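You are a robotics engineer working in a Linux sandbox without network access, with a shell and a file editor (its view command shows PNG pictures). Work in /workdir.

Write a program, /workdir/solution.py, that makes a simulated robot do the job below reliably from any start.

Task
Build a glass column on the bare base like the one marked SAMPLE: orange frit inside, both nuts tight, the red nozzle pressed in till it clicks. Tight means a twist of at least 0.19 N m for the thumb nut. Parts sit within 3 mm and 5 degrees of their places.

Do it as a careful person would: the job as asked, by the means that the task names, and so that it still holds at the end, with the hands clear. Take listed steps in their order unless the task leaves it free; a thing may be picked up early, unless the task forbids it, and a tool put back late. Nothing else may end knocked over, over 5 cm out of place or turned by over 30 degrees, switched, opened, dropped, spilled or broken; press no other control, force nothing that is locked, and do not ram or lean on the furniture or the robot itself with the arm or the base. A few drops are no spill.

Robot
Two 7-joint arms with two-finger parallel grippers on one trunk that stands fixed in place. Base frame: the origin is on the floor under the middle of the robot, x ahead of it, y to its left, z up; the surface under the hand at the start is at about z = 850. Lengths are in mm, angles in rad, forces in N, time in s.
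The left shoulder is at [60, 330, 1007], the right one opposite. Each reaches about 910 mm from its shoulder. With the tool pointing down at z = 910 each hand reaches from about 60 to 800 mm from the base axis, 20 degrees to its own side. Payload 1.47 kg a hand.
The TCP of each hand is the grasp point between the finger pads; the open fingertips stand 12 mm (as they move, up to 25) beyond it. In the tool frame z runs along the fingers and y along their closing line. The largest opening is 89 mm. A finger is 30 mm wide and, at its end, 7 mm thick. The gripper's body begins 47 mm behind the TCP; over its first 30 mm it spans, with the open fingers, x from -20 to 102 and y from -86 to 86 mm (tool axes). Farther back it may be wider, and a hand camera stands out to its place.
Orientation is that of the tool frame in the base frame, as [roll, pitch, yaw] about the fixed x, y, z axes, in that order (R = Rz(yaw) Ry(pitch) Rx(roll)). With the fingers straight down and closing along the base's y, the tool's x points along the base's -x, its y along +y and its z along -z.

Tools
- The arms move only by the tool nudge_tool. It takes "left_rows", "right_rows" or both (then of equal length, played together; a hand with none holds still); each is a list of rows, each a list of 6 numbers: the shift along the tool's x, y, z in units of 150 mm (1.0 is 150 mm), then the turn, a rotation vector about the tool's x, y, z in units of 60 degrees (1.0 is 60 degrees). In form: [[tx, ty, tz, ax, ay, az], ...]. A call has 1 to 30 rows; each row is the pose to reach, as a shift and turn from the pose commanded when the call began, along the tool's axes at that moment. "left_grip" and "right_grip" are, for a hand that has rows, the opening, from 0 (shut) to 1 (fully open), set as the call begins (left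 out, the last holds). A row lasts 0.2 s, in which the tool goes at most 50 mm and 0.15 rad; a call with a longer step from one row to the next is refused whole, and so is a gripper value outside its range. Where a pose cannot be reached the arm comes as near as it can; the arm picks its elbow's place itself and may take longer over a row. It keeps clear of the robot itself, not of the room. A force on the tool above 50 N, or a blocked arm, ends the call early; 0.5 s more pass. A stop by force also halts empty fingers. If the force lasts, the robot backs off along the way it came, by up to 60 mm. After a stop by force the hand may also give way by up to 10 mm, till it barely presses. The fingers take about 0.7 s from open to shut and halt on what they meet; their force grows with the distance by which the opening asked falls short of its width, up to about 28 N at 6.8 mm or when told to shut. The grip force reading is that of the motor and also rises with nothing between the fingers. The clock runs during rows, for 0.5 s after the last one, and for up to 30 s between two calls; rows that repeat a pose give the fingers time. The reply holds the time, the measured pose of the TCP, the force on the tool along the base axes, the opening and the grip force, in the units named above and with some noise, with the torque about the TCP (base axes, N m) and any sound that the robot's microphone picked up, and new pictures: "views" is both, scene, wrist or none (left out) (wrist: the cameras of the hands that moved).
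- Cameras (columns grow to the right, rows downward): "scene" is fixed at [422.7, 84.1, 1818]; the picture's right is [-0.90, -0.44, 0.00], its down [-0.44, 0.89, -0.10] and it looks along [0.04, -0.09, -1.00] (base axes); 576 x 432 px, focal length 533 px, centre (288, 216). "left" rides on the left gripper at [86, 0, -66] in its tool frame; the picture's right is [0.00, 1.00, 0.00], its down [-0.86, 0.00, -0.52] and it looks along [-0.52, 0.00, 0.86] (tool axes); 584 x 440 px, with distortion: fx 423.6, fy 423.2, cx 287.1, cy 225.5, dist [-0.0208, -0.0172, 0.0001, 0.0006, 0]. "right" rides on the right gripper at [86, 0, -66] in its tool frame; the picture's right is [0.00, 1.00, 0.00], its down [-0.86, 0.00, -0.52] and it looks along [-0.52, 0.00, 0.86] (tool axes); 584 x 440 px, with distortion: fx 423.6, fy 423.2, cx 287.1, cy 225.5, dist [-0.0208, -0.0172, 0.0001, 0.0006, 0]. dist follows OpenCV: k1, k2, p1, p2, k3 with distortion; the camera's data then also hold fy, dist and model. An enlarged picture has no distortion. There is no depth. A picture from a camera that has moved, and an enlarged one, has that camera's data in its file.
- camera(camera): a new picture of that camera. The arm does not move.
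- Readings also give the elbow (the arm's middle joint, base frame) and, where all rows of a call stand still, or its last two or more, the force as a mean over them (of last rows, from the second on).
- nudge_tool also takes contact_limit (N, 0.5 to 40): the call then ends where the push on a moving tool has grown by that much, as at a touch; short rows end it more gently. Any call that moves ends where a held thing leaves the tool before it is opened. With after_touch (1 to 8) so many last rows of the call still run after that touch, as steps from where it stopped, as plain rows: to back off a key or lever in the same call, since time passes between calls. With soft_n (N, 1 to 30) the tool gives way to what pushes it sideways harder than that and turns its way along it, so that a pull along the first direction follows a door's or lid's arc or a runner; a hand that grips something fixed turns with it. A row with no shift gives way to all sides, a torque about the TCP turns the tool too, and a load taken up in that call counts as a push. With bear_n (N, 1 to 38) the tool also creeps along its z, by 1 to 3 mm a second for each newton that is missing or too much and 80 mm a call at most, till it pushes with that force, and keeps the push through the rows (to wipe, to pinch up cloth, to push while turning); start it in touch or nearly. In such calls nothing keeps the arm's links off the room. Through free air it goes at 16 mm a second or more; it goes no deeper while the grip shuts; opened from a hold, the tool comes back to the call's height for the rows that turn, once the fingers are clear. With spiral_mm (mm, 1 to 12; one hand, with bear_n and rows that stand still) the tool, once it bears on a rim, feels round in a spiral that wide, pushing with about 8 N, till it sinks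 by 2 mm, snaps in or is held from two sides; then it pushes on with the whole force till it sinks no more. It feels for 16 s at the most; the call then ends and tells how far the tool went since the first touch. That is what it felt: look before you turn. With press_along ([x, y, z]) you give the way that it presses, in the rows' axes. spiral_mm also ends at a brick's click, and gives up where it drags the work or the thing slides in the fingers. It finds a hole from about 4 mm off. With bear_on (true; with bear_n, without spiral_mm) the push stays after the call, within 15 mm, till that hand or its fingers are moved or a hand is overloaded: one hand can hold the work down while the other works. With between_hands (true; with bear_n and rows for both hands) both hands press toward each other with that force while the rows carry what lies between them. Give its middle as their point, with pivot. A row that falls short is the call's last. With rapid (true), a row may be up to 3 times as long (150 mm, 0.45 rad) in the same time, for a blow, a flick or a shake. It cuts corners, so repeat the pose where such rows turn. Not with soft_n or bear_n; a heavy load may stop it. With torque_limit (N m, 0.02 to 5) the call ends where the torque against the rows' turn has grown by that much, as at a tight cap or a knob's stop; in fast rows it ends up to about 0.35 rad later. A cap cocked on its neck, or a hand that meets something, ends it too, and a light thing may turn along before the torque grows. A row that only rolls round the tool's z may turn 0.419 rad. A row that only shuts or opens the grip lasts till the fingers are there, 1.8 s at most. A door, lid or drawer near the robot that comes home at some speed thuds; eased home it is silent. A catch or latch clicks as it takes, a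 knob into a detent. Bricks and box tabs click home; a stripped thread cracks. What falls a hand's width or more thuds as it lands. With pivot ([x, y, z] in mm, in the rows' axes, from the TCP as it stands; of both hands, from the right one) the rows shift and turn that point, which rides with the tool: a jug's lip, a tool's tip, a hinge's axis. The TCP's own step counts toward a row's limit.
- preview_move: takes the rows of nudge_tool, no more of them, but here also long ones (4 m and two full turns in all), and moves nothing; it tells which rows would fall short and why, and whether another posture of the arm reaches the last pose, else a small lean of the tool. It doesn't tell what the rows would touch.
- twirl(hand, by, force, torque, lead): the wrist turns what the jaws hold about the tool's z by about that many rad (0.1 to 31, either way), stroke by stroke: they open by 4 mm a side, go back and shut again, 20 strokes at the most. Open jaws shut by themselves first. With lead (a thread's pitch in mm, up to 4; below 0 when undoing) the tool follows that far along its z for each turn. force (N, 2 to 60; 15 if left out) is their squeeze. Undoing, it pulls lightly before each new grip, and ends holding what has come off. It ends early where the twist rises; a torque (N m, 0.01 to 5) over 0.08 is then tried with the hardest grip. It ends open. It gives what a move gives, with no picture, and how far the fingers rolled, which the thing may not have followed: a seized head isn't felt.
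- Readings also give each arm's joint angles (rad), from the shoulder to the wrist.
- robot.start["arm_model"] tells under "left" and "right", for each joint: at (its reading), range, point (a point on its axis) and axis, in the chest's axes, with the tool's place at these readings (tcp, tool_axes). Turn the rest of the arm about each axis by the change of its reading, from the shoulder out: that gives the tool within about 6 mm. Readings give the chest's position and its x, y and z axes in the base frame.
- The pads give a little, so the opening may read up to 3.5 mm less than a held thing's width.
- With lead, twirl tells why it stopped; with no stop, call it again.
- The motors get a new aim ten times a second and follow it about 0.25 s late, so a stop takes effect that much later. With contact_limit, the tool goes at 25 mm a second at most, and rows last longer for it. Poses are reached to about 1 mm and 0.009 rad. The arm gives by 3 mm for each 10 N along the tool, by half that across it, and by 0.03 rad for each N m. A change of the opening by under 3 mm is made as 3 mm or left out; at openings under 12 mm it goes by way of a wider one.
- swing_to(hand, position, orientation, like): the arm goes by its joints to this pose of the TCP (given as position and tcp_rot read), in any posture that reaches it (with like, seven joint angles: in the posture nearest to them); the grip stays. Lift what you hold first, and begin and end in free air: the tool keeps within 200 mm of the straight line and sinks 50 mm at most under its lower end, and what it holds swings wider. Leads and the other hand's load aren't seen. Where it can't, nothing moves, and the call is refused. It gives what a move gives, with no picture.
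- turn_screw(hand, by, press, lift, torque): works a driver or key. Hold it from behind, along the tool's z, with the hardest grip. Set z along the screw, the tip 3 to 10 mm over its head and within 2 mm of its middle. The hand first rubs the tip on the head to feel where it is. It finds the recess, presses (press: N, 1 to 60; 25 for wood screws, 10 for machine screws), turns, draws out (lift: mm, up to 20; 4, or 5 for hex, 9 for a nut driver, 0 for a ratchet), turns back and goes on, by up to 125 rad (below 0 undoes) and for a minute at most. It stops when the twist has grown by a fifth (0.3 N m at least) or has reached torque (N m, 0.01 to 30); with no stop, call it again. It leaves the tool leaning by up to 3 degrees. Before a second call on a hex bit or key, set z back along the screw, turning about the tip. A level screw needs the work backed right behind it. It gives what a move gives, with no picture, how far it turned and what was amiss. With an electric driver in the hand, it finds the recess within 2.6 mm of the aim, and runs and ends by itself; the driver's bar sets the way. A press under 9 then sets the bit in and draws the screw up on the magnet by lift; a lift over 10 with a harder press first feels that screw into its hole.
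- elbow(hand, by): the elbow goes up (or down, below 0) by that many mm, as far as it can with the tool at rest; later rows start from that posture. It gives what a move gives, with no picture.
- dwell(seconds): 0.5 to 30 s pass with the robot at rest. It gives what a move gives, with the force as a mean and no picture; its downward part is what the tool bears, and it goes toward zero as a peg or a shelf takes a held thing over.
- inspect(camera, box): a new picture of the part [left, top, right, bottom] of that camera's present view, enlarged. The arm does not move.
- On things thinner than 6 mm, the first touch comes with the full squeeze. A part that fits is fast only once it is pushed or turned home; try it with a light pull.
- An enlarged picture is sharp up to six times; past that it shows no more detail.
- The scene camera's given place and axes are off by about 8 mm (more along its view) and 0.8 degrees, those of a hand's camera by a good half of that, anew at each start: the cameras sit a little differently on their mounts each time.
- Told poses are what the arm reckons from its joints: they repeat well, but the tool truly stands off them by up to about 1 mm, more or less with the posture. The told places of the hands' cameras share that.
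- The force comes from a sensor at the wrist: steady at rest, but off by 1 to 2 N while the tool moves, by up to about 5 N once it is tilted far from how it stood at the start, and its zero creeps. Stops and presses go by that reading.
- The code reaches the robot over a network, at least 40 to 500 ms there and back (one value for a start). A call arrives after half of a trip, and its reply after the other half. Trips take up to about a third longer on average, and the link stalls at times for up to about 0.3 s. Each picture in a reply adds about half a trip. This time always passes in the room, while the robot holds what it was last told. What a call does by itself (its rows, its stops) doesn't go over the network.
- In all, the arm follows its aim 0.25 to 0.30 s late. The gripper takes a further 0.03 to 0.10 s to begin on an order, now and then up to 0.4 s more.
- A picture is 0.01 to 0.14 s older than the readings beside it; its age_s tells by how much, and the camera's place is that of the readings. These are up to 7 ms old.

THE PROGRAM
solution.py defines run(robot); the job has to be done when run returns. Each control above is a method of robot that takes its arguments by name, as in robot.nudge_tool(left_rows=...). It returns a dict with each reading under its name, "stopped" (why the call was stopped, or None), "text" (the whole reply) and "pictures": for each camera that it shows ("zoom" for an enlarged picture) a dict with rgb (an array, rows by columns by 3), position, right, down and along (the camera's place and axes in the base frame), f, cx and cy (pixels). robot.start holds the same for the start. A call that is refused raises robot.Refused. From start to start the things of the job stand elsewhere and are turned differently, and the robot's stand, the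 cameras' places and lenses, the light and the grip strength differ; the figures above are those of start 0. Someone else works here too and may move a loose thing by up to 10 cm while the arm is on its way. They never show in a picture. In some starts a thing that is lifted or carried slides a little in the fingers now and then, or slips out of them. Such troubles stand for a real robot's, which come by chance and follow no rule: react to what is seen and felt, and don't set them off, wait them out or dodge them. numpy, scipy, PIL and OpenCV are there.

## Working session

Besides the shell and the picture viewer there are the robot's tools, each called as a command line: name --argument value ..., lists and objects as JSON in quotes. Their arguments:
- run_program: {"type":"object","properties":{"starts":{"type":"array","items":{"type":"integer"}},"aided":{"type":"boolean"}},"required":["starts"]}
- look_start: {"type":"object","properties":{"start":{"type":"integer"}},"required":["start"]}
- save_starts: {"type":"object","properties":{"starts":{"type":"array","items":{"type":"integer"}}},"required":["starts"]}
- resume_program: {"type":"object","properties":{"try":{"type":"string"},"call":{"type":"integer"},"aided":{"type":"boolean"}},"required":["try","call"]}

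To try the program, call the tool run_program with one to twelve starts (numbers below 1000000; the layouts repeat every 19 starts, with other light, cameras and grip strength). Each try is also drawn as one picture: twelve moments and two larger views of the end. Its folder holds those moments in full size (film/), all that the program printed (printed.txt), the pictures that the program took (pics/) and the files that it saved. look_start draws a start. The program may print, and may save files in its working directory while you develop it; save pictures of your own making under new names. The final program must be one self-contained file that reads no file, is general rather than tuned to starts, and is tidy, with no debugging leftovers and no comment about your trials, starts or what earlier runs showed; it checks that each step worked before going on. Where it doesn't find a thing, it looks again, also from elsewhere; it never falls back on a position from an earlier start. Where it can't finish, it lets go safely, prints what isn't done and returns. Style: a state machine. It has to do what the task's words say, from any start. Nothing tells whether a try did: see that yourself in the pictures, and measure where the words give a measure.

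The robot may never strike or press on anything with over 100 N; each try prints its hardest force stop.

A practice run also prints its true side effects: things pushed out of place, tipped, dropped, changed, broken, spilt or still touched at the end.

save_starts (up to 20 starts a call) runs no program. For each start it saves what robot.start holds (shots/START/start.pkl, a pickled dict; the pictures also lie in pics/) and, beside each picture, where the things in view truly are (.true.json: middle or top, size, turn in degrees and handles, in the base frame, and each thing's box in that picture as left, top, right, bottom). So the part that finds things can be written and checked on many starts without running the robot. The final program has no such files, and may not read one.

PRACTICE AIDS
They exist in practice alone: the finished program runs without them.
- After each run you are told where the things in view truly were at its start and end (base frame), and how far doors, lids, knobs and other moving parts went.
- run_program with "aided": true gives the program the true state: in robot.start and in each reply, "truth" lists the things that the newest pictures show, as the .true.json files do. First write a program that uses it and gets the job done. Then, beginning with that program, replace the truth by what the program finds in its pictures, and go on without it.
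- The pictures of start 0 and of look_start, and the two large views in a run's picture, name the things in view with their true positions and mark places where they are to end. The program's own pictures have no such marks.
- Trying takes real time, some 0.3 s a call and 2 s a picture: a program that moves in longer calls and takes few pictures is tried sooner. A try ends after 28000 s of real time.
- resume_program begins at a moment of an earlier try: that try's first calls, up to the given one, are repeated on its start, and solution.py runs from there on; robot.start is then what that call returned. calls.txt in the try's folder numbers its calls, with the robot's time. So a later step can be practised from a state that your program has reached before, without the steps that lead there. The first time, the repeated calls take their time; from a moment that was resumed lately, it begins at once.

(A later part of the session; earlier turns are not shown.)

View /workdir/v/a.png

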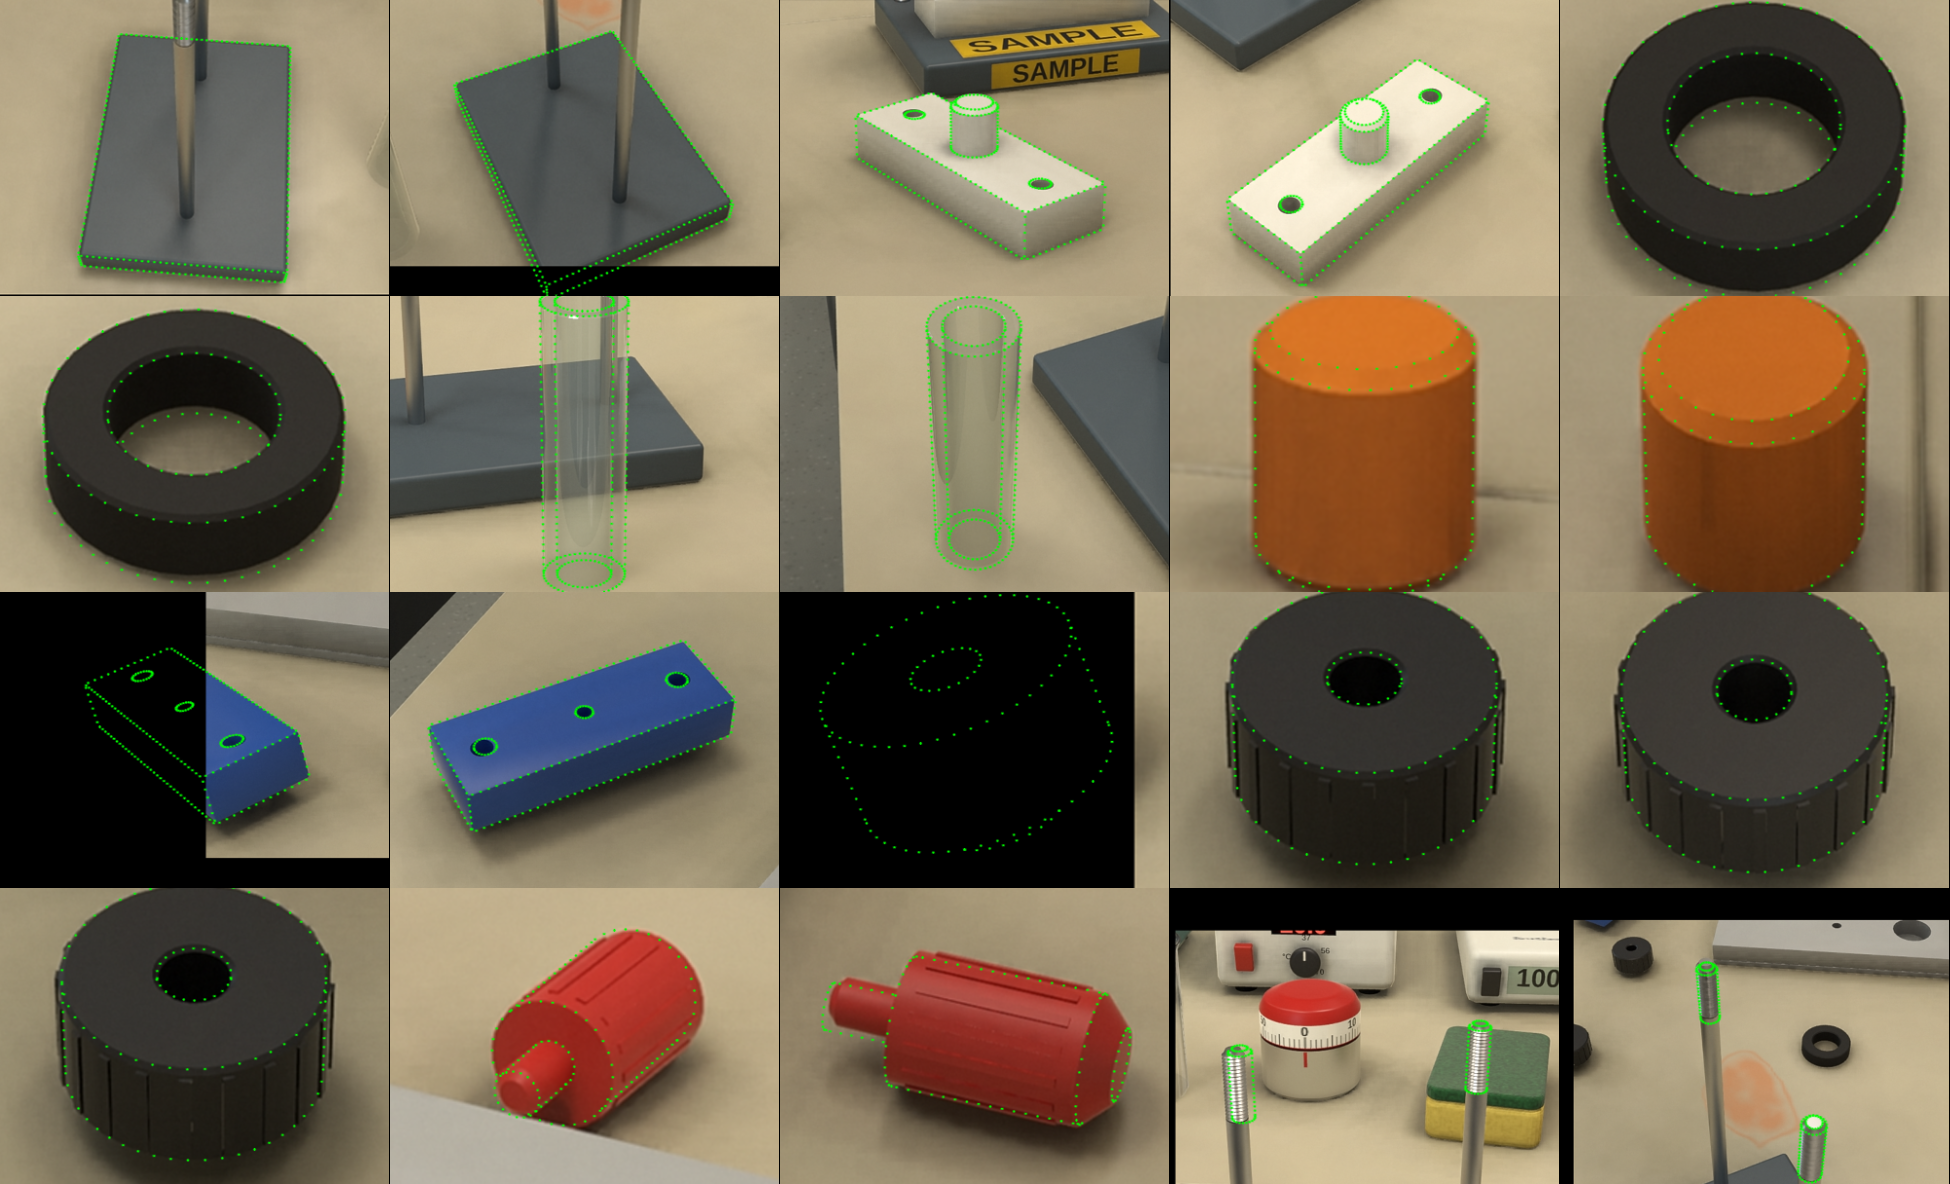

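```bash
cd /workdir && ls && ls src dev runs && wc -l src/* dev/* && cat src/10_geometry.py src/20_shapes.py
```

```text
dev
mont.py
pics
runs
shots
solution.py
src
start0
tab.py
v
dev:
cal0.py
col0.py
col1.py
common.py
det0.py
dims.py
fing.py
lib0.py
meas.py
sheet.py
survey_prog.py

runs:
002_start1
003_start7
004_start7
005_start7
006_start7
007_start18
007_start2
008_start0
008_start10
008_start13
008_start15
008_start16
008_start18
008_start2
008_start8
009_start12

src:
10_geometry.py
20_shapes.py
30_views.py
35_find.py
40_calib.py
   68 src/10_geometry.py
  183 src/20_shapes.py
  200 src/30_views.py
  173 src/35_find.py
   85 src/40_calib.py
   42 dev/cal0.py
   18 dev/col0.py
   21 dev/col1.py
   38 dev/common.py
   20 dev/det0.py
   34 dev/dims.py
   20 dev/fing.py
   40 dev/lib0.py
   32 dev/meas.py
   17 dev/sheet.py
  128 dev/survey_prog.py
 1119 total
import dataclasses
import functools
import itertools

import cv2
import numpy as np
from scipy import ndimage
from scipy.spatial.transform import Rotation

X, Y, Z = np.eye(3)
DEG = np.pi / 180


# ---------------------------------------------------------------------------
# Geometry. A pose is a 4 x 4 matrix; lengths are in mm.
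# ---------------------------------------------------------------------------

def unit(v):
    v = np.asarray(v, float)
    return v / np.maximum(np.linalg.norm(v, axis=-1, keepdims=True), 1e-9)


def turn(vector):
    return Rotation.from_rotvec(vector).as_matrix()


def turn_vector(rotation):
    return Rotation.from_matrix(rotation).as_rotvec()


def angle(a, b):
    return float(np.arctan2(np.linalg.norm(np.cross(a, b)), np.dot(a, b)))


def swing(a, b):
    """The rotation vector of the shortest turn from direction a to b."""
    return unit(np.cross(a, b)) * angle(a, b)


def heading(azimuth):
    return np.array([np.cos(azimuth), np.sin(azimuth), 0.0])


def azimuth_of(v):
    return float(np.arctan2(v[1], v[0]))


def pose(position=(0, 0, 0), rotation=np.eye(3)):
    result = np.eye(4)
    result[:3, :3] = rotation
    result[:3, 3] = position
    return result


def inverse(p):
    return pose(-p[:3, :3].T @ p[:3, 3], p[:3, :3].T)


def shifted(p, by):
    return pose(p[:3, 3] + by, p[:3, :3])


def apply(p, points):
    return np.asarray(points) @ p[:3, :3].T + p[:3, 3]


def lattice(*axes):
    return np.stack(np.meshgrid(*axes, indexing="ij"), -1).astype(float)


# ---------------------------------------------------------------------------
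# Shapes, used both to recognise things and to keep clear of them.
# ---------------------------------------------------------------------------

def segment(a, b, step):
    """Points along a straight edge, each with the edge's direction."""
    a, b = np.asarray(a, float), np.asarray(b, float)
    count = max(1, int(round(np.linalg.norm(b - a) / step)))
    share = (np.arange(count)[:, None] + 0.5) / count
    return np.hstack([a + share * (b - a), np.tile(unit(b - a), (count, 1))])


class Box:
    def __init__(self, low, high):
        self.middle = (np.array(low, float) + high) / 2
        self.half = abs(np.array(high, float) - low) / 2
        self.corners = self.middle + self.half * lattice(*[(-1, 1)] * 3).reshape(-1, 3)

    def distance(self, points):
        out = abs(points - self.middle) - self.half
        return np.linalg.norm(np.maximum(out, 0), axis=-1) + np.minimum(out.max(-1), 0)

    def creases(self):
        return [segment(a, b, 2.5) for a, b in itertools.combinations(self.corners, 2)
                if np.count_nonzero(a - b) == 1]

    def flanks(self, eye):
        return []

    def skin(self, step):
        points = lattice(*[np.linspace(-1, 1, int(np.ceil(2 * h / step)) + 1)
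                           for h in self.half]).reshape(-1, 3)
        return self.middle + self.half * points[abs(points).max(1) == 1]


class Lathe:
    """A turned shape: (radius, z) pairs from the bottom up, about an upright axis at x."""

    def __init__(self, *profile, x=0.0):
        self.radii, self.levels = np.array(profile, float).T
        self.foot = x * X
        self.corners = np.vstack([self.circle(r, z, 24)[:, :3] for r, z in profile])

    def circle(self, radius, level, count):
        around = np.arange(count) * 2 * np.pi / count
        out = np.c_[np.cos(around), np.sin(around), 0 * around]
        return np.hstack([self.foot + radius * out + level * Z, np.cross(Z, out)])

    def distance(self, points):
        z = points[..., 2]
        across = (np.hypot(points[..., 0] - self.foot[0], points[..., 1])
                  - np.interp(z, self.levels, self.radii))
        along = np.maximum(self.levels[0] - z, z - self.levels[-1])
        return (np.hypot(np.maximum(across, 0), np.maximum(along, 0))
                + np.minimum(np.maximum(across, along), 0))

    def creases(self):
        return [self.circle(r, z, int(12 + 3 * r)) for r, z in zip(self.radii, self.levels)]

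    def flanks(self, eye):
        """The lines along which the straight stretches are seen edge on from the eye."""
        lines = []
        toward = eye - self.foot
        for radius, next_radius, low, high in zip(self.radii, self.radii[1:],
                                                  self.levels, self.levels[1:]):
            if radius == next_radius and radius < np.hypot(*toward[:2]):
                spread = np.arccos(radius / np.hypot(*toward[:2]))
                for side in (-1, 1):
                    foot = self.foot + radius * heading(azimuth_of(toward) + side * spread)
                    lines.append(segment(foot + low * Z, foot + high * Z, 1 + (high - low) / 70))
        return lines

    def skin(self, step):
        low, high = self.levels[[0, -1]]
        return np.vstack([self.circle(np.interp(z, self.levels, self.radii), z, 12)[:, :3]
                          for z in np.linspace(low, high, int(np.ceil((high - low) / step)) + 1)])


class Solid:
    """A union of boxes and turned shapes, less its bores."""

    def __init__(self, *pieces, bores=(), clear=False):
        self.pieces, self.bores, self.clear = pieces, bores, clear
        self.corners = np.vstack([piece.corners for piece in pieces])
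        self.radius = np.linalg.norm(self.corners, axis=1).max()
        self.height = np.ptp(self.corners[:, 2])

    def creases(self):
        return np.vstack([line for piece in self.pieces + self.bores for line in piece.creases()])

    def skin(self):
        return np.vstack([piece.skin(6) for piece in self.pieces])

    def distance(self, points):
        return np.min([piece.distance(points) for piece in self.pieces], axis=0)

    def edges(self, eye):
        """Points and directions of the edges that are in sight from the eye."""
        lines = np.vstack([self.creases] + [line for piece in self.pieces + self.bores
                                            for line in piece.flanks(eye)])
        if not self.clear:
            steps = np.geomspace(0.5, 2 * self.radius, 20)[:, None, None]
            sight = lines[:, :3] + steps * unit(eye - lines[:, :3])
            inside = self.distance(sight) < -0.05
            for bore in self.bores:
                inside &= bore.distance(sight) > 0.05
            lines = lines[~inside.any(0)]
        return lines[:, :3], lines[:, 3:]


ROD_X = 33.0            # each rod stands this far from the column's axis
ROD_TOP = 149.0         # the rods' tips over the middle of the base plate
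FULL_OPENING = 88.9


def at_rods(*profile):
    return tuple(Lathe(*profile, x=x) for x in (-ROD_X, ROD_X))


@dataclasses.dataclass(frozen=True, eq=False)
class Kind:
    """A kind of thing. Its frame lies in its middle, with z up as it sits in the column."""
    name: str
    colour: str
    solid: Solid
    width: float = 0.0          # between the pads
    band: tuple = ()            # the stretch of z on which the pads may bear
    round: bool = True
    reversible: bool = False    # the same either way up


PLATE = Box((-56, -42, -6), (56, 42, 6))
RODS = at_rods((3, 6), (3, ROD_TOP - 1), (2, ROD_TOP))
ROD_TIPS = Solid(*at_rods((3, -20), (3, -1), (2, 0)))
BASE = Kind("base", "slate", Solid(PLATE), round=False, reversible=True)
BOARD = Kind("parts board", "grey", Solid(Box((-80, -80, -8), (80, 80, 8))),
             round=False, reversible=True)
OUTLET = Kind("outlet block", "white",
              Solid(Box((-45, -16, -16), (45, 16, 0)), Lathe((7.5, 0), (7.5, 14.5), (6, 16)),
                    bores=at_rods((3.4, -16), (3.4, 0))), 32, (-16, 0), round=False)
RING = Kind("seal ring", "black",
            Solid(Lathe((14, -4), (14, 4)), bores=(Lathe((8, -4), (8, 4)),)),
            28, (-4, 4), reversible=True)
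TUBE = Kind("glass tube", "glass",
            Solid(Lathe((12, -42.5), (12, 42.5)), bores=(Lathe((8, -42.5), (8, 42.5)),),
                  clear=True), 24, (-42.5, 42.5), reversible=True)
FRIT = Kind("frit", "orange", Solid(Lathe((6, -8), (7, -7), (7, 7), (6, 8))),
            14, (-7, 7), reversible=True)
INLET = Kind("inlet block", "blue",
             Solid(Box((-45, -16, -4), (45, 16, 12)), Lathe((6, -12), (7.5, -10.5), (7.5, -4)),
                   bores=at_rods((3.4, -4), (3.4, 12)) + (Lathe((2.7, 2), (2.7, 12)),)),
             32, (-4, 12), round=False)
NUT = Kind("thumb nut", "black",
           Solid(Lathe((12.1, -4), (12.1, 8)), Lathe((6.5, -8), (6.5, -4)),
                 bores=(Lathe((3.4, -8), (3.4, 8)),)), 24.4, (-4, 8))
NOZZLE = Kind("nozzle", "red",
              Solid(Lathe((6.8, -7.5), (6.8, 12.5), (3.8, 15.5)), Lathe((2.5, -15.5), (2.5, -7.5))),
              13.6, (-7.5, 12.5))


def tip_reach(opening):
    """How far the fingertips stand beyond the TCP; the fingers swing on 55 mm links."""
    return np.sqrt(55 ** 2 - (opening / 2 - 9) ** 2) - 30.0


@functools.lru_cache(maxsize=None)
def gripper(opening):
    """The hand with its camera, in the tool frame."""
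    half, tip = opening / 2, tip_reach(opening)
    pieces = [Box((-25, -50, -72), (25, 50, -48)), Box((-30, -50, -98), (30, 50, -72)),
              Box((-38, -50, -200), (38, 50, -98)), Box((-56, -17, -115), (-30, 17, -79)),
              Box((38, -6, -120), (74, 6, -86)), Box((73, -15, -96), (105, 15, -62))]
    for side in (-1, 1):
        pieces += [Box((-16, side * half, tip - 39), (16, side * (half + 7), tip)),
                   Box((-8, side * (half + 7), tip - 39), (8, side * (half + 13.5), tip - 7)),
                   Box((-15, side * half, tip - 74), (15, side * (half + 20), tip - 38)),
                   Box((-9, side * (half + 20), tip - 74), (9, side * (half + 34), tip - 49)),
                   Box((-7, side * (half + 34), tip - 90), (7, side * (56 + 0.68 * half), tip - 57))]
    return Solid(*pieces)
```

```bash
cd /workdir && cat src/30_views.py src/35_find.py
```

```text
# ---------------------------------------------------------------------------
# Pictures, and fitting shapes to them.
# ---------------------------------------------------------------------------

# Ranges of lightness, redness and blueness, see View.shades.
COLOURS = {
    "bench": ((-0.22, 0.16), (-0.022, 0.3), (-0.2, 0.045)),
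    "glass": ((-0.3, 0.03), (-0.09, -0.016), (-0.05, 0.075)),
    "grey": ((-0.2, 0.16), (-0.1, -0.01), (0.075, 0.22)),
    "white": ((0.13, 2), (-0.1, 0.03), (0.03, 0.22)),
    "slate": ((-1.2, -0.25), (-0.24, -0.075), (0.1, 0.34)),
    "black": ((-4, -0.56), (-0.09, 0.09), (-0.12, 0.22)),
    "blue": ((-2, 0.1), (-2, -0.15), (0.36, 2)),
    "red": ((-3, -0.3), (0.45, 3), (-0.25, 0.3)),
    "orange": ((-2, 0.2), (0.3, 0.95), (-3, -0.38)),
}


def blur(image, sigma):
    return cv2.GaussianBlur(np.asarray(image, np.float32), (0, 0), sigma)


def sample(image, pixels):
    return cv2.remap(image, pixels.astype(np.float32), None, cv2.INTER_LINEAR)


class Camera:
    """What is learned about a camera: how it is off its told place, and its colour cast."""

    def __init__(self):
        self.correction = np.eye(4)
        self.bench_tint = np.zeros(3)
        self.fingers = None         # the pixels that the open fingers cover


class View:
    """One picture, undistorted, with the place that it was taken from."""

    def __init__(self, picture, camera, zoomed=False):
        self.camera, self.zoomed = camera, zoomed
        self.lens = np.array([[picture["f"], 0, picture["cx"] - 0.5],
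                              [0, picture.get("fy", picture["f"]), picture["cy"] - 0.5],
                              [0, 0, 1]])
        self.rgb = np.ascontiguousarray(picture["rgb"], np.uint8)
        if picture.get("dist") is not None:
            self.rgb = cv2.undistort(self.rgb, self.lens, np.array(picture["dist"], float))
        axes = np.c_[picture["right"], picture["down"], picture["along"]]
        self.told = pose(picture["position"], turn(turn_vector(axes)))
        self.size = np.array(self.rgb.shape[1::-1])
        self.masks = {}

    @property
    def pose(self):
        return self.told @ self.camera.correction

    def project(self, points):
        seen = apply(inverse(self.pose), points) @ self.lens.T
        return seen[..., :2] / np.maximum(seen[..., 2:], 1.0)

    def pixel_mm(self, point):
        return max(apply(inverse(self.pose), point)[2], 1.0) / self.lens[0, 0]

    def frames(self, pixels, margin=3):
        return ((pixels >= margin) & (pixels <= self.size - 1 - margin)).all(-1)

    def planes(self, pixels, normals):
        """For lines in the picture, the normals of their planes through the camera."""
        return unit(np.c_[normals, -(normals * pixels).sum(1)] @ self.lens)

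    def slopes(self):
        """The colour gradients along columns and rows, in units of the picture's grain."""
        smooth = blur(self.rgb, 1.2 if self.zoomed else 0.7)
        across, down = cv2.Scharr(smooth, -1, 1, 0), cv2.Scharr(smooth, -1, 0, 1)
        grain = max(np.median(np.linalg.norm(across[::3, ::3], axis=-1)), 8.0)
        return across / np.float32(grain), down / np.float32(grain)

    def shades(self):
        """Lightness, redness and blueness against the bench nearby, as logarithms."""
        colour = np.log(blur(self.rgb, 0.8) + 8) - self.camera.bench_tint.astype(np.float32)
        light = colour.mean(-1, keepdims=True)
        bench = np.linalg.norm(colour - light, axis=-1, keepdims=True) < 0.035
        level = np.percentile(light[bench] if bench.mean() > 0.03 else light, 70)
        bench = (bench & (abs(light - level) < 0.35)).astype(np.float32)
        coarse = cv2.resize(np.dstack([bench * (colour - level), bench]), None, fx=0.125, fy=0.125,
                            interpolation=cv2.INTER_AREA)
        coarse = blur(coarse, 3.5) + 0.05 * blur(coarse, 12)
        colour -= level + cv2.resize(coarse[..., :3] / (coarse[..., 3:] + 1e-3), tuple(self.size))
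        red, green, blue = np.moveaxis(colour, -1, 0)
        return np.dstack([green, red - green, blue - green])

    def mask(self, colour):
        if colour not in self.masks:
            low, high = np.array(COLOURS[colour], float).T
            self.masks[colour] = cv2.inRange(self.shades, low, high) > 0
        return self.masks[colour]

    def open(self):
        """The pixels that show the room rather than the fingers."""
        if self.zoomed or self.camera.fingers is None:
            return np.ones(self.rgb.shape[:2], bool)
        return ~self.camera.fingers

    def shows(self, points):
        pixels = self.project(points)
        columns, rows = np.moveaxis(np.clip(pixels, 0, self.size - 1).astype(int), -1, 0)
        return self.frames(pixels) & self.open[rows, columns]


@dataclasses.dataclass
class Match:
    """Points of a shape, each paired with the plane of sight in which it was seen."""
    view: View
    points: np.ndarray
    planes: np.ndarray
    weights: np.ndarray

    def terms(self, place, slack):
        """Misses in mm, their weights, and their derivatives by the thing's and camera's pose."""
        camera = self.view.pose
        world = apply(place, self.points)
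        local = apply(inverse(camera), world)
        planes = self.planes @ camera[:3, :3].T
        miss = (self.planes * local).sum(1)
        pixel = self.view.pixel_mm(place[:3, 3])
        weights = self.weights / (1 + (miss / max(slack, 0.5 * pixel)) ** 2) ** 2
        return (miss, weights / (0.03 + 0.1 * pixel) ** 2,
                np.c_[planes, np.cross(world - place[:3, 3], planes)],
                -np.c_[self.planes, np.cross(local, self.planes)])


def match_edges(view, points, directions, place, span):
    """Pair edge points with the nearest clear edge in the picture, up to span mm across."""
    pixels = view.project(apply(place, points))
    along = unit(view.project(apply(place, points + 0.1 * directions)) - pixels)
    across = along[:, ::-1] * [1, -1]
    span = min(max(span / view.pixel_mm(place[:3, 3]), 1.2), 100)
    offsets = np.arange(-int(span) - 2, int(span) + 3)
    probes = pixels[:, None] + offsets[:, None] * across[:, None]
    dx, dy = (sample(slope, probes) for slope in view.slopes)
    strength, askew = (np.linalg.norm(dx * way[:, :1, None] + dy * way[:, 1:, None], axis=-1)
                       for way in (across, along))
    before, here, after = strength[:, :-2], strength[:, 1:-1], strength[:, 2:]
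    found = offsets[1:-1] + 0.5 * (after - before) / np.maximum(2 * here - before - after, 1e-6)
    clarity = np.maximum(here - 2 * askew[:, 1:-1] - 0.5, 0) * (here >= np.maximum(before, after))
    nearness = np.exp(-np.minimum((found / span) ** 2, 50))
    best = np.arange(len(points)), np.argmax(nearness * clarity / (clarity + 8), axis=1)
    weights = (nearness * clarity / (clarity + 1))[best] * view.frames(pixels)
    seen = pixels + np.clip(found[best], -2 * span, 2 * span)[:, None] * across
    return Match(view, points, view.planes(seen, across), weights / len(points))


def visible_edges(solid, place, view):
    return solid.edges(apply(inverse(place), view.pose[:3, 3]))


def leeway(across=30.0, height=30.0, tilt=1.0, spin=1.0):
    """How firmly a fit is held to its first guess: the inverse variances of a pose."""
    return np.diag(1 / np.array([across, across, height, tilt, tilt, spin]) ** 2)


def nudged(place, step):
    return pose(place[:3, 3] + step[:3], turn(step[3:]) @ place[:3, :3])


def improve(place, matches, slack, guess, firmness):
    """One robust least-squares step toward the matches."""
    stray = np.r_[place[:3, 3] - guess[:3, 3], turn_vector(place[:3, :3] @ guess[:3, :3].T)]
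    normal, pull = firmness.copy(), firmness @ stray
    for match in matches:
        miss, weights, slope, _ = match.terms(place, slack)
        normal += slope.T * weights @ slope
        pull += slope.T @ (weights * miss)
    return nudged(place, -np.linalg.solve(normal, pull))


def edge_support(solid, place, views):
    """The share of the shape's edges that the pictures show."""
    shares, framed = [], []
    for view in views:
        points, directions = visible_edges(solid, place, view)
        shares.append(match_edges(view, points, directions, place, 0.6).weights.sum())
        framed.append(view.frames(view.project(apply(place, points))).mean())
    return sum(shares) / max(sum(framed), 0.5)


def fit_edges(solid, guess, views, firmness=leeway(), span=2.5):
    """The pose near the guess at which the shape's edges lie on those in the pictures."""
    place = guess
    for stage in np.geomspace(span, 0.5, 3):
        edges = [visible_edges(solid, place, view) for view in views]
        for _ in range(3):
            matches = [match_edges(view, *edge, place, stage) for view, edge in zip(views, edges)]
            for _ in range(2):
                place = improve(place, matches, 0.7 * stage, guess, firmness)
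    return place


# ---------------------------------------------------------------------------
# Finding things in pictures taken from several sides.
# ---------------------------------------------------------------------------

@dataclasses.dataclass(eq=False)
class Thing:
    kind: Kind
    pose: np.ndarray
    score: float = 1.0

    @property
    def middle(self):
        return self.pose[:3, 3]

    @property
    def axis(self):
        return self.pose[:3, 2]

    @property
    def bottom(self):
        return apply(self.pose, self.kind.solid.corners)[:, 2].min()

    def distance(self, points):
        return self.kind.solid.distance(apply(inverse(self.pose), points))


class Grid:
    """Cells over a rectangle of the bench, into which pictures are carried level by level."""

    def __init__(self, low, high, step):
        self.low, self.step = np.array(low[:2], float), step
        self.shape = tuple(int(n) for n in (high[:2] - self.low) / step + 1)

    def points(self, level):
        return lattice(*[low + self.step * np.arange(n) for low, n in zip(self.low, self.shape)],
                       [level])[:, :, 0]

    def gather(self, views, images, levels):
        """For each level and cell, the sum over the views of what the images show there."""
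        total = np.zeros((len(levels), *self.shape), np.float32)
        for view, image in zip(views, images):
            image = np.float32(image * view.open)
            to_pixels = view.lens @ inverse(view.pose)[:3]
            for layer, level in zip(total, levels):
                cells = [[0, self.step, self.low[0]], [self.step, 0, self.low[1]],
                         [0, 0, level], [0, 0, 1]]
                layer += cv2.warpPerspective(image, to_pixels @ cells, self.shape[::-1],
                                             flags=cv2.INTER_LINEAR | cv2.WARP_INVERSE_MAP)
        return total


def views_of(middle, radius, views, most=6):
    """The nearest views that show the whole of a place."""
    outline = middle + radius * np.array([0 * X, X, -X, Y, -Y])
    whole = [view for view in views if view.shows(outline).all()]
    if len(whole) < 2:
        whole = [view for view in views if view.shows(outline).mean() > 0.5]
    return sorted(whole, key=lambda view: view.pixel_mm(middle))[:most]


def colour_spots(kind, views, grid, bench, most=6):
    """Places where the views agree on a patch of the kind's colour and size."""
    standing_glass = kind is TUBE
    levels = bench + (np.arange(6, 84, 9) if standing_glass else np.arange(3, 48, 4))
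    masks = [view.mask(kind.colour) for view in views]
    voters = [mask | view.mask("bench") if standing_glass else view.open
              for view, mask in zip(views, masks)]
    votes = grid.gather(views, masks, levels) / (grid.gather(views, voters, levels) + 1)
    size = (5 if standing_glass else 0.35 * kind.solid.radius) / grid.step
    plan = votes.mean(0) if standing_glass else (votes ** 2).max(0)
    contrast = blur(plan, size) - blur(plan, 2.5 * size)
    peaks = np.argwhere((contrast == ndimage.maximum_filter(contrast, int(3 * size) + 2))
                        & (contrast > 0.07))
    spots = []
    for i, j in sorted(peaks, key=lambda peak: -contrast[tuple(peak)])[:most]:
        reach = int(2.5 * size)
        column = votes[:, max(i - reach, 0):i + reach + 1, max(j - reach, 0):j + reach + 1]
        level = np.average(levels, weights=(column ** 3).sum((1, 2)) ** 3 + 1e-9)
        spots.append(np.r_[grid.low + grid.step * np.array([i, j]),
                           bench + 42.5 if standing_glass else level])
    return spots


def colour_patch(kind, middle, view):
    """The pixels of the kind's colour round a place, and which of them are not cut off."""
    radius = (kind.solid.radius + 8) / view.pixel_mm(middle)
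    centre = view.project(middle)
    corner = np.maximum(centre - radius, 0).astype(int)
    window = tuple(slice(low, low + int(2 * radius) + 2) for low in corner[::-1])
    mask = ndimage.binary_opening((view.mask(kind.colour) & view.open)[window])
    labels = ndimage.label(mask)[0][mask]
    pixels = np.argwhere(mask)[:, ::-1] + corner
    apart = np.linalg.norm(pixels - centre, axis=1)
    near = np.bincount(labels[apart < 0.6 * radius], minlength=labels.max(initial=0) + 1)
    keep = (near[labels] > max(0.2 * near.max(), 15)) & (apart < radius)
    return pixels[keep], ((apart < radius - 1.5) & view.frames(pixels))[keep]


def outline_planes(kind, middle, view):
    """Planes of sight that graze the kind's colour patch, with their weights."""
    ways = np.array([heading(a)[:2] for a in np.arange(20) * np.pi / 10])
    pixels, whole = colour_patch(kind, middle, view)
    if not len(pixels):
        return np.zeros((len(ways), 3)), np.zeros(len(ways))
    outmost = np.argmax(pixels @ ways.T, axis=0)
    return (view.planes(pixels[outmost] + 0.3 * ways, ways) @ view.pose[:3, :3].T,
            1.0 * whole[outmost])


def attitudes(kind):
    """Rotations that sample the ways in which the kind may lie."""
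    if kind in (BASE, BOARD):
        return [turn(yaw * DEG * Z) for yaw in range(0, 180, 30)]
    if not kind.round:
        return [turn(yaw * DEG * Z) @ turn(roll * DEG * X)
                for roll in range(0, 360, 45) for yaw in range(0, 180, 45)]
    return [turn(yaw * DEG * Z) @ turn(tilt * DEG * Y)
            for tilt in range(0, 91 if kind.reversible else 181, 45)
            for yaw in range(0, 360 if tilt % 180 else 1, 45)]


def outline_fits(kind, middle, views):
    """Poses at which the kind's outline matches its colour patches, with their mean miss in mm."""
    planes, weights = zip(*[outline_planes(kind, middle, view) for view in views])
    offsets = np.concatenate([p @ view.pose[:3, 3] for p, view in zip(planes, views)])
    planes, weights = np.vstack(planes), np.concatenate(weights)
    fits = []
    for rotation in attitudes(kind) if weights.mean() > 0.3 else ():
        place = pose(middle, rotation)
        firmness = leeway(10, 10, 0.002 if abs(rotation[2, 2]) > 0.99 else 0.15, 0.3)
        for slack in np.geomspace(10, 1.5, 9):
            corners = apply(place, kind.solid.corners)
            touching = corners[np.argmax(corners @ planes.T, axis=0)]
            miss = (touching * planes).sum(1) - offsets
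            trust = weights / (1 + (miss / slack) ** 2) ** 2 / len(views)
            slope = np.c_[planes, np.cross(touching - place[:3, 3], planes)]
            place = nudged(place, -np.linalg.solve(slope.T * trust @ slope + firmness,
                                                   slope.T @ (trust * miss)))
        fits.append((np.average(np.minimum(abs(miss), 4), weights=weights), place))
    return sorted(fits, key=lambda fit: fit[0])


def alike(kind, a, b):
    """Whether two poses put the kind in about the same attitude."""
    along = a[:3, 2] @ b[:3, 2]
    return ((abs(along) if kind.reversible else along) > np.cos(12 * DEG)
            and (kind.round or abs(a[:3, 0] @ b[:3, 0]) > np.cos(12 * DEG)))


def recognise(kind, middle, views):
    """The kind in the pose that best explains the views of a place, or None."""
    views = views_of(middle, 15 if kind is TUBE else 0.8 * kind.solid.radius, views)
    if len(views) < 2:
        return None
    fits = [(0.0, pose(middle))] if kind is TUBE else outline_fits(kind, middle, views)
    tried, best = [], None
    for miss, guess in fits:
        level = guess[2, 2] > 0.999
        if miss > 3 or any(alike(kind, guess, other) for other in tried):
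            continue
        if not level and (len(tried) >= 4 or miss > fits[0][0] + 0.5):
            continue
        tried.append(guess)
        firmness = leeway(5, 1, 0.005) if kind is TUBE else leeway(8, 8, 0.2, 0.2)
        place = fit_edges(kind.solid, guess, views, firmness, span=2 + miss)
        score = edge_support(kind.solid, place, views) - 0.05 * miss
        if best is None or score > best.score:
            best = Thing(kind, place, score)
    if best and kind.reversible and best.axis[2] < 0:
        best.pose = best.pose @ pose(rotation=turn(np.pi * X))
    return best
```

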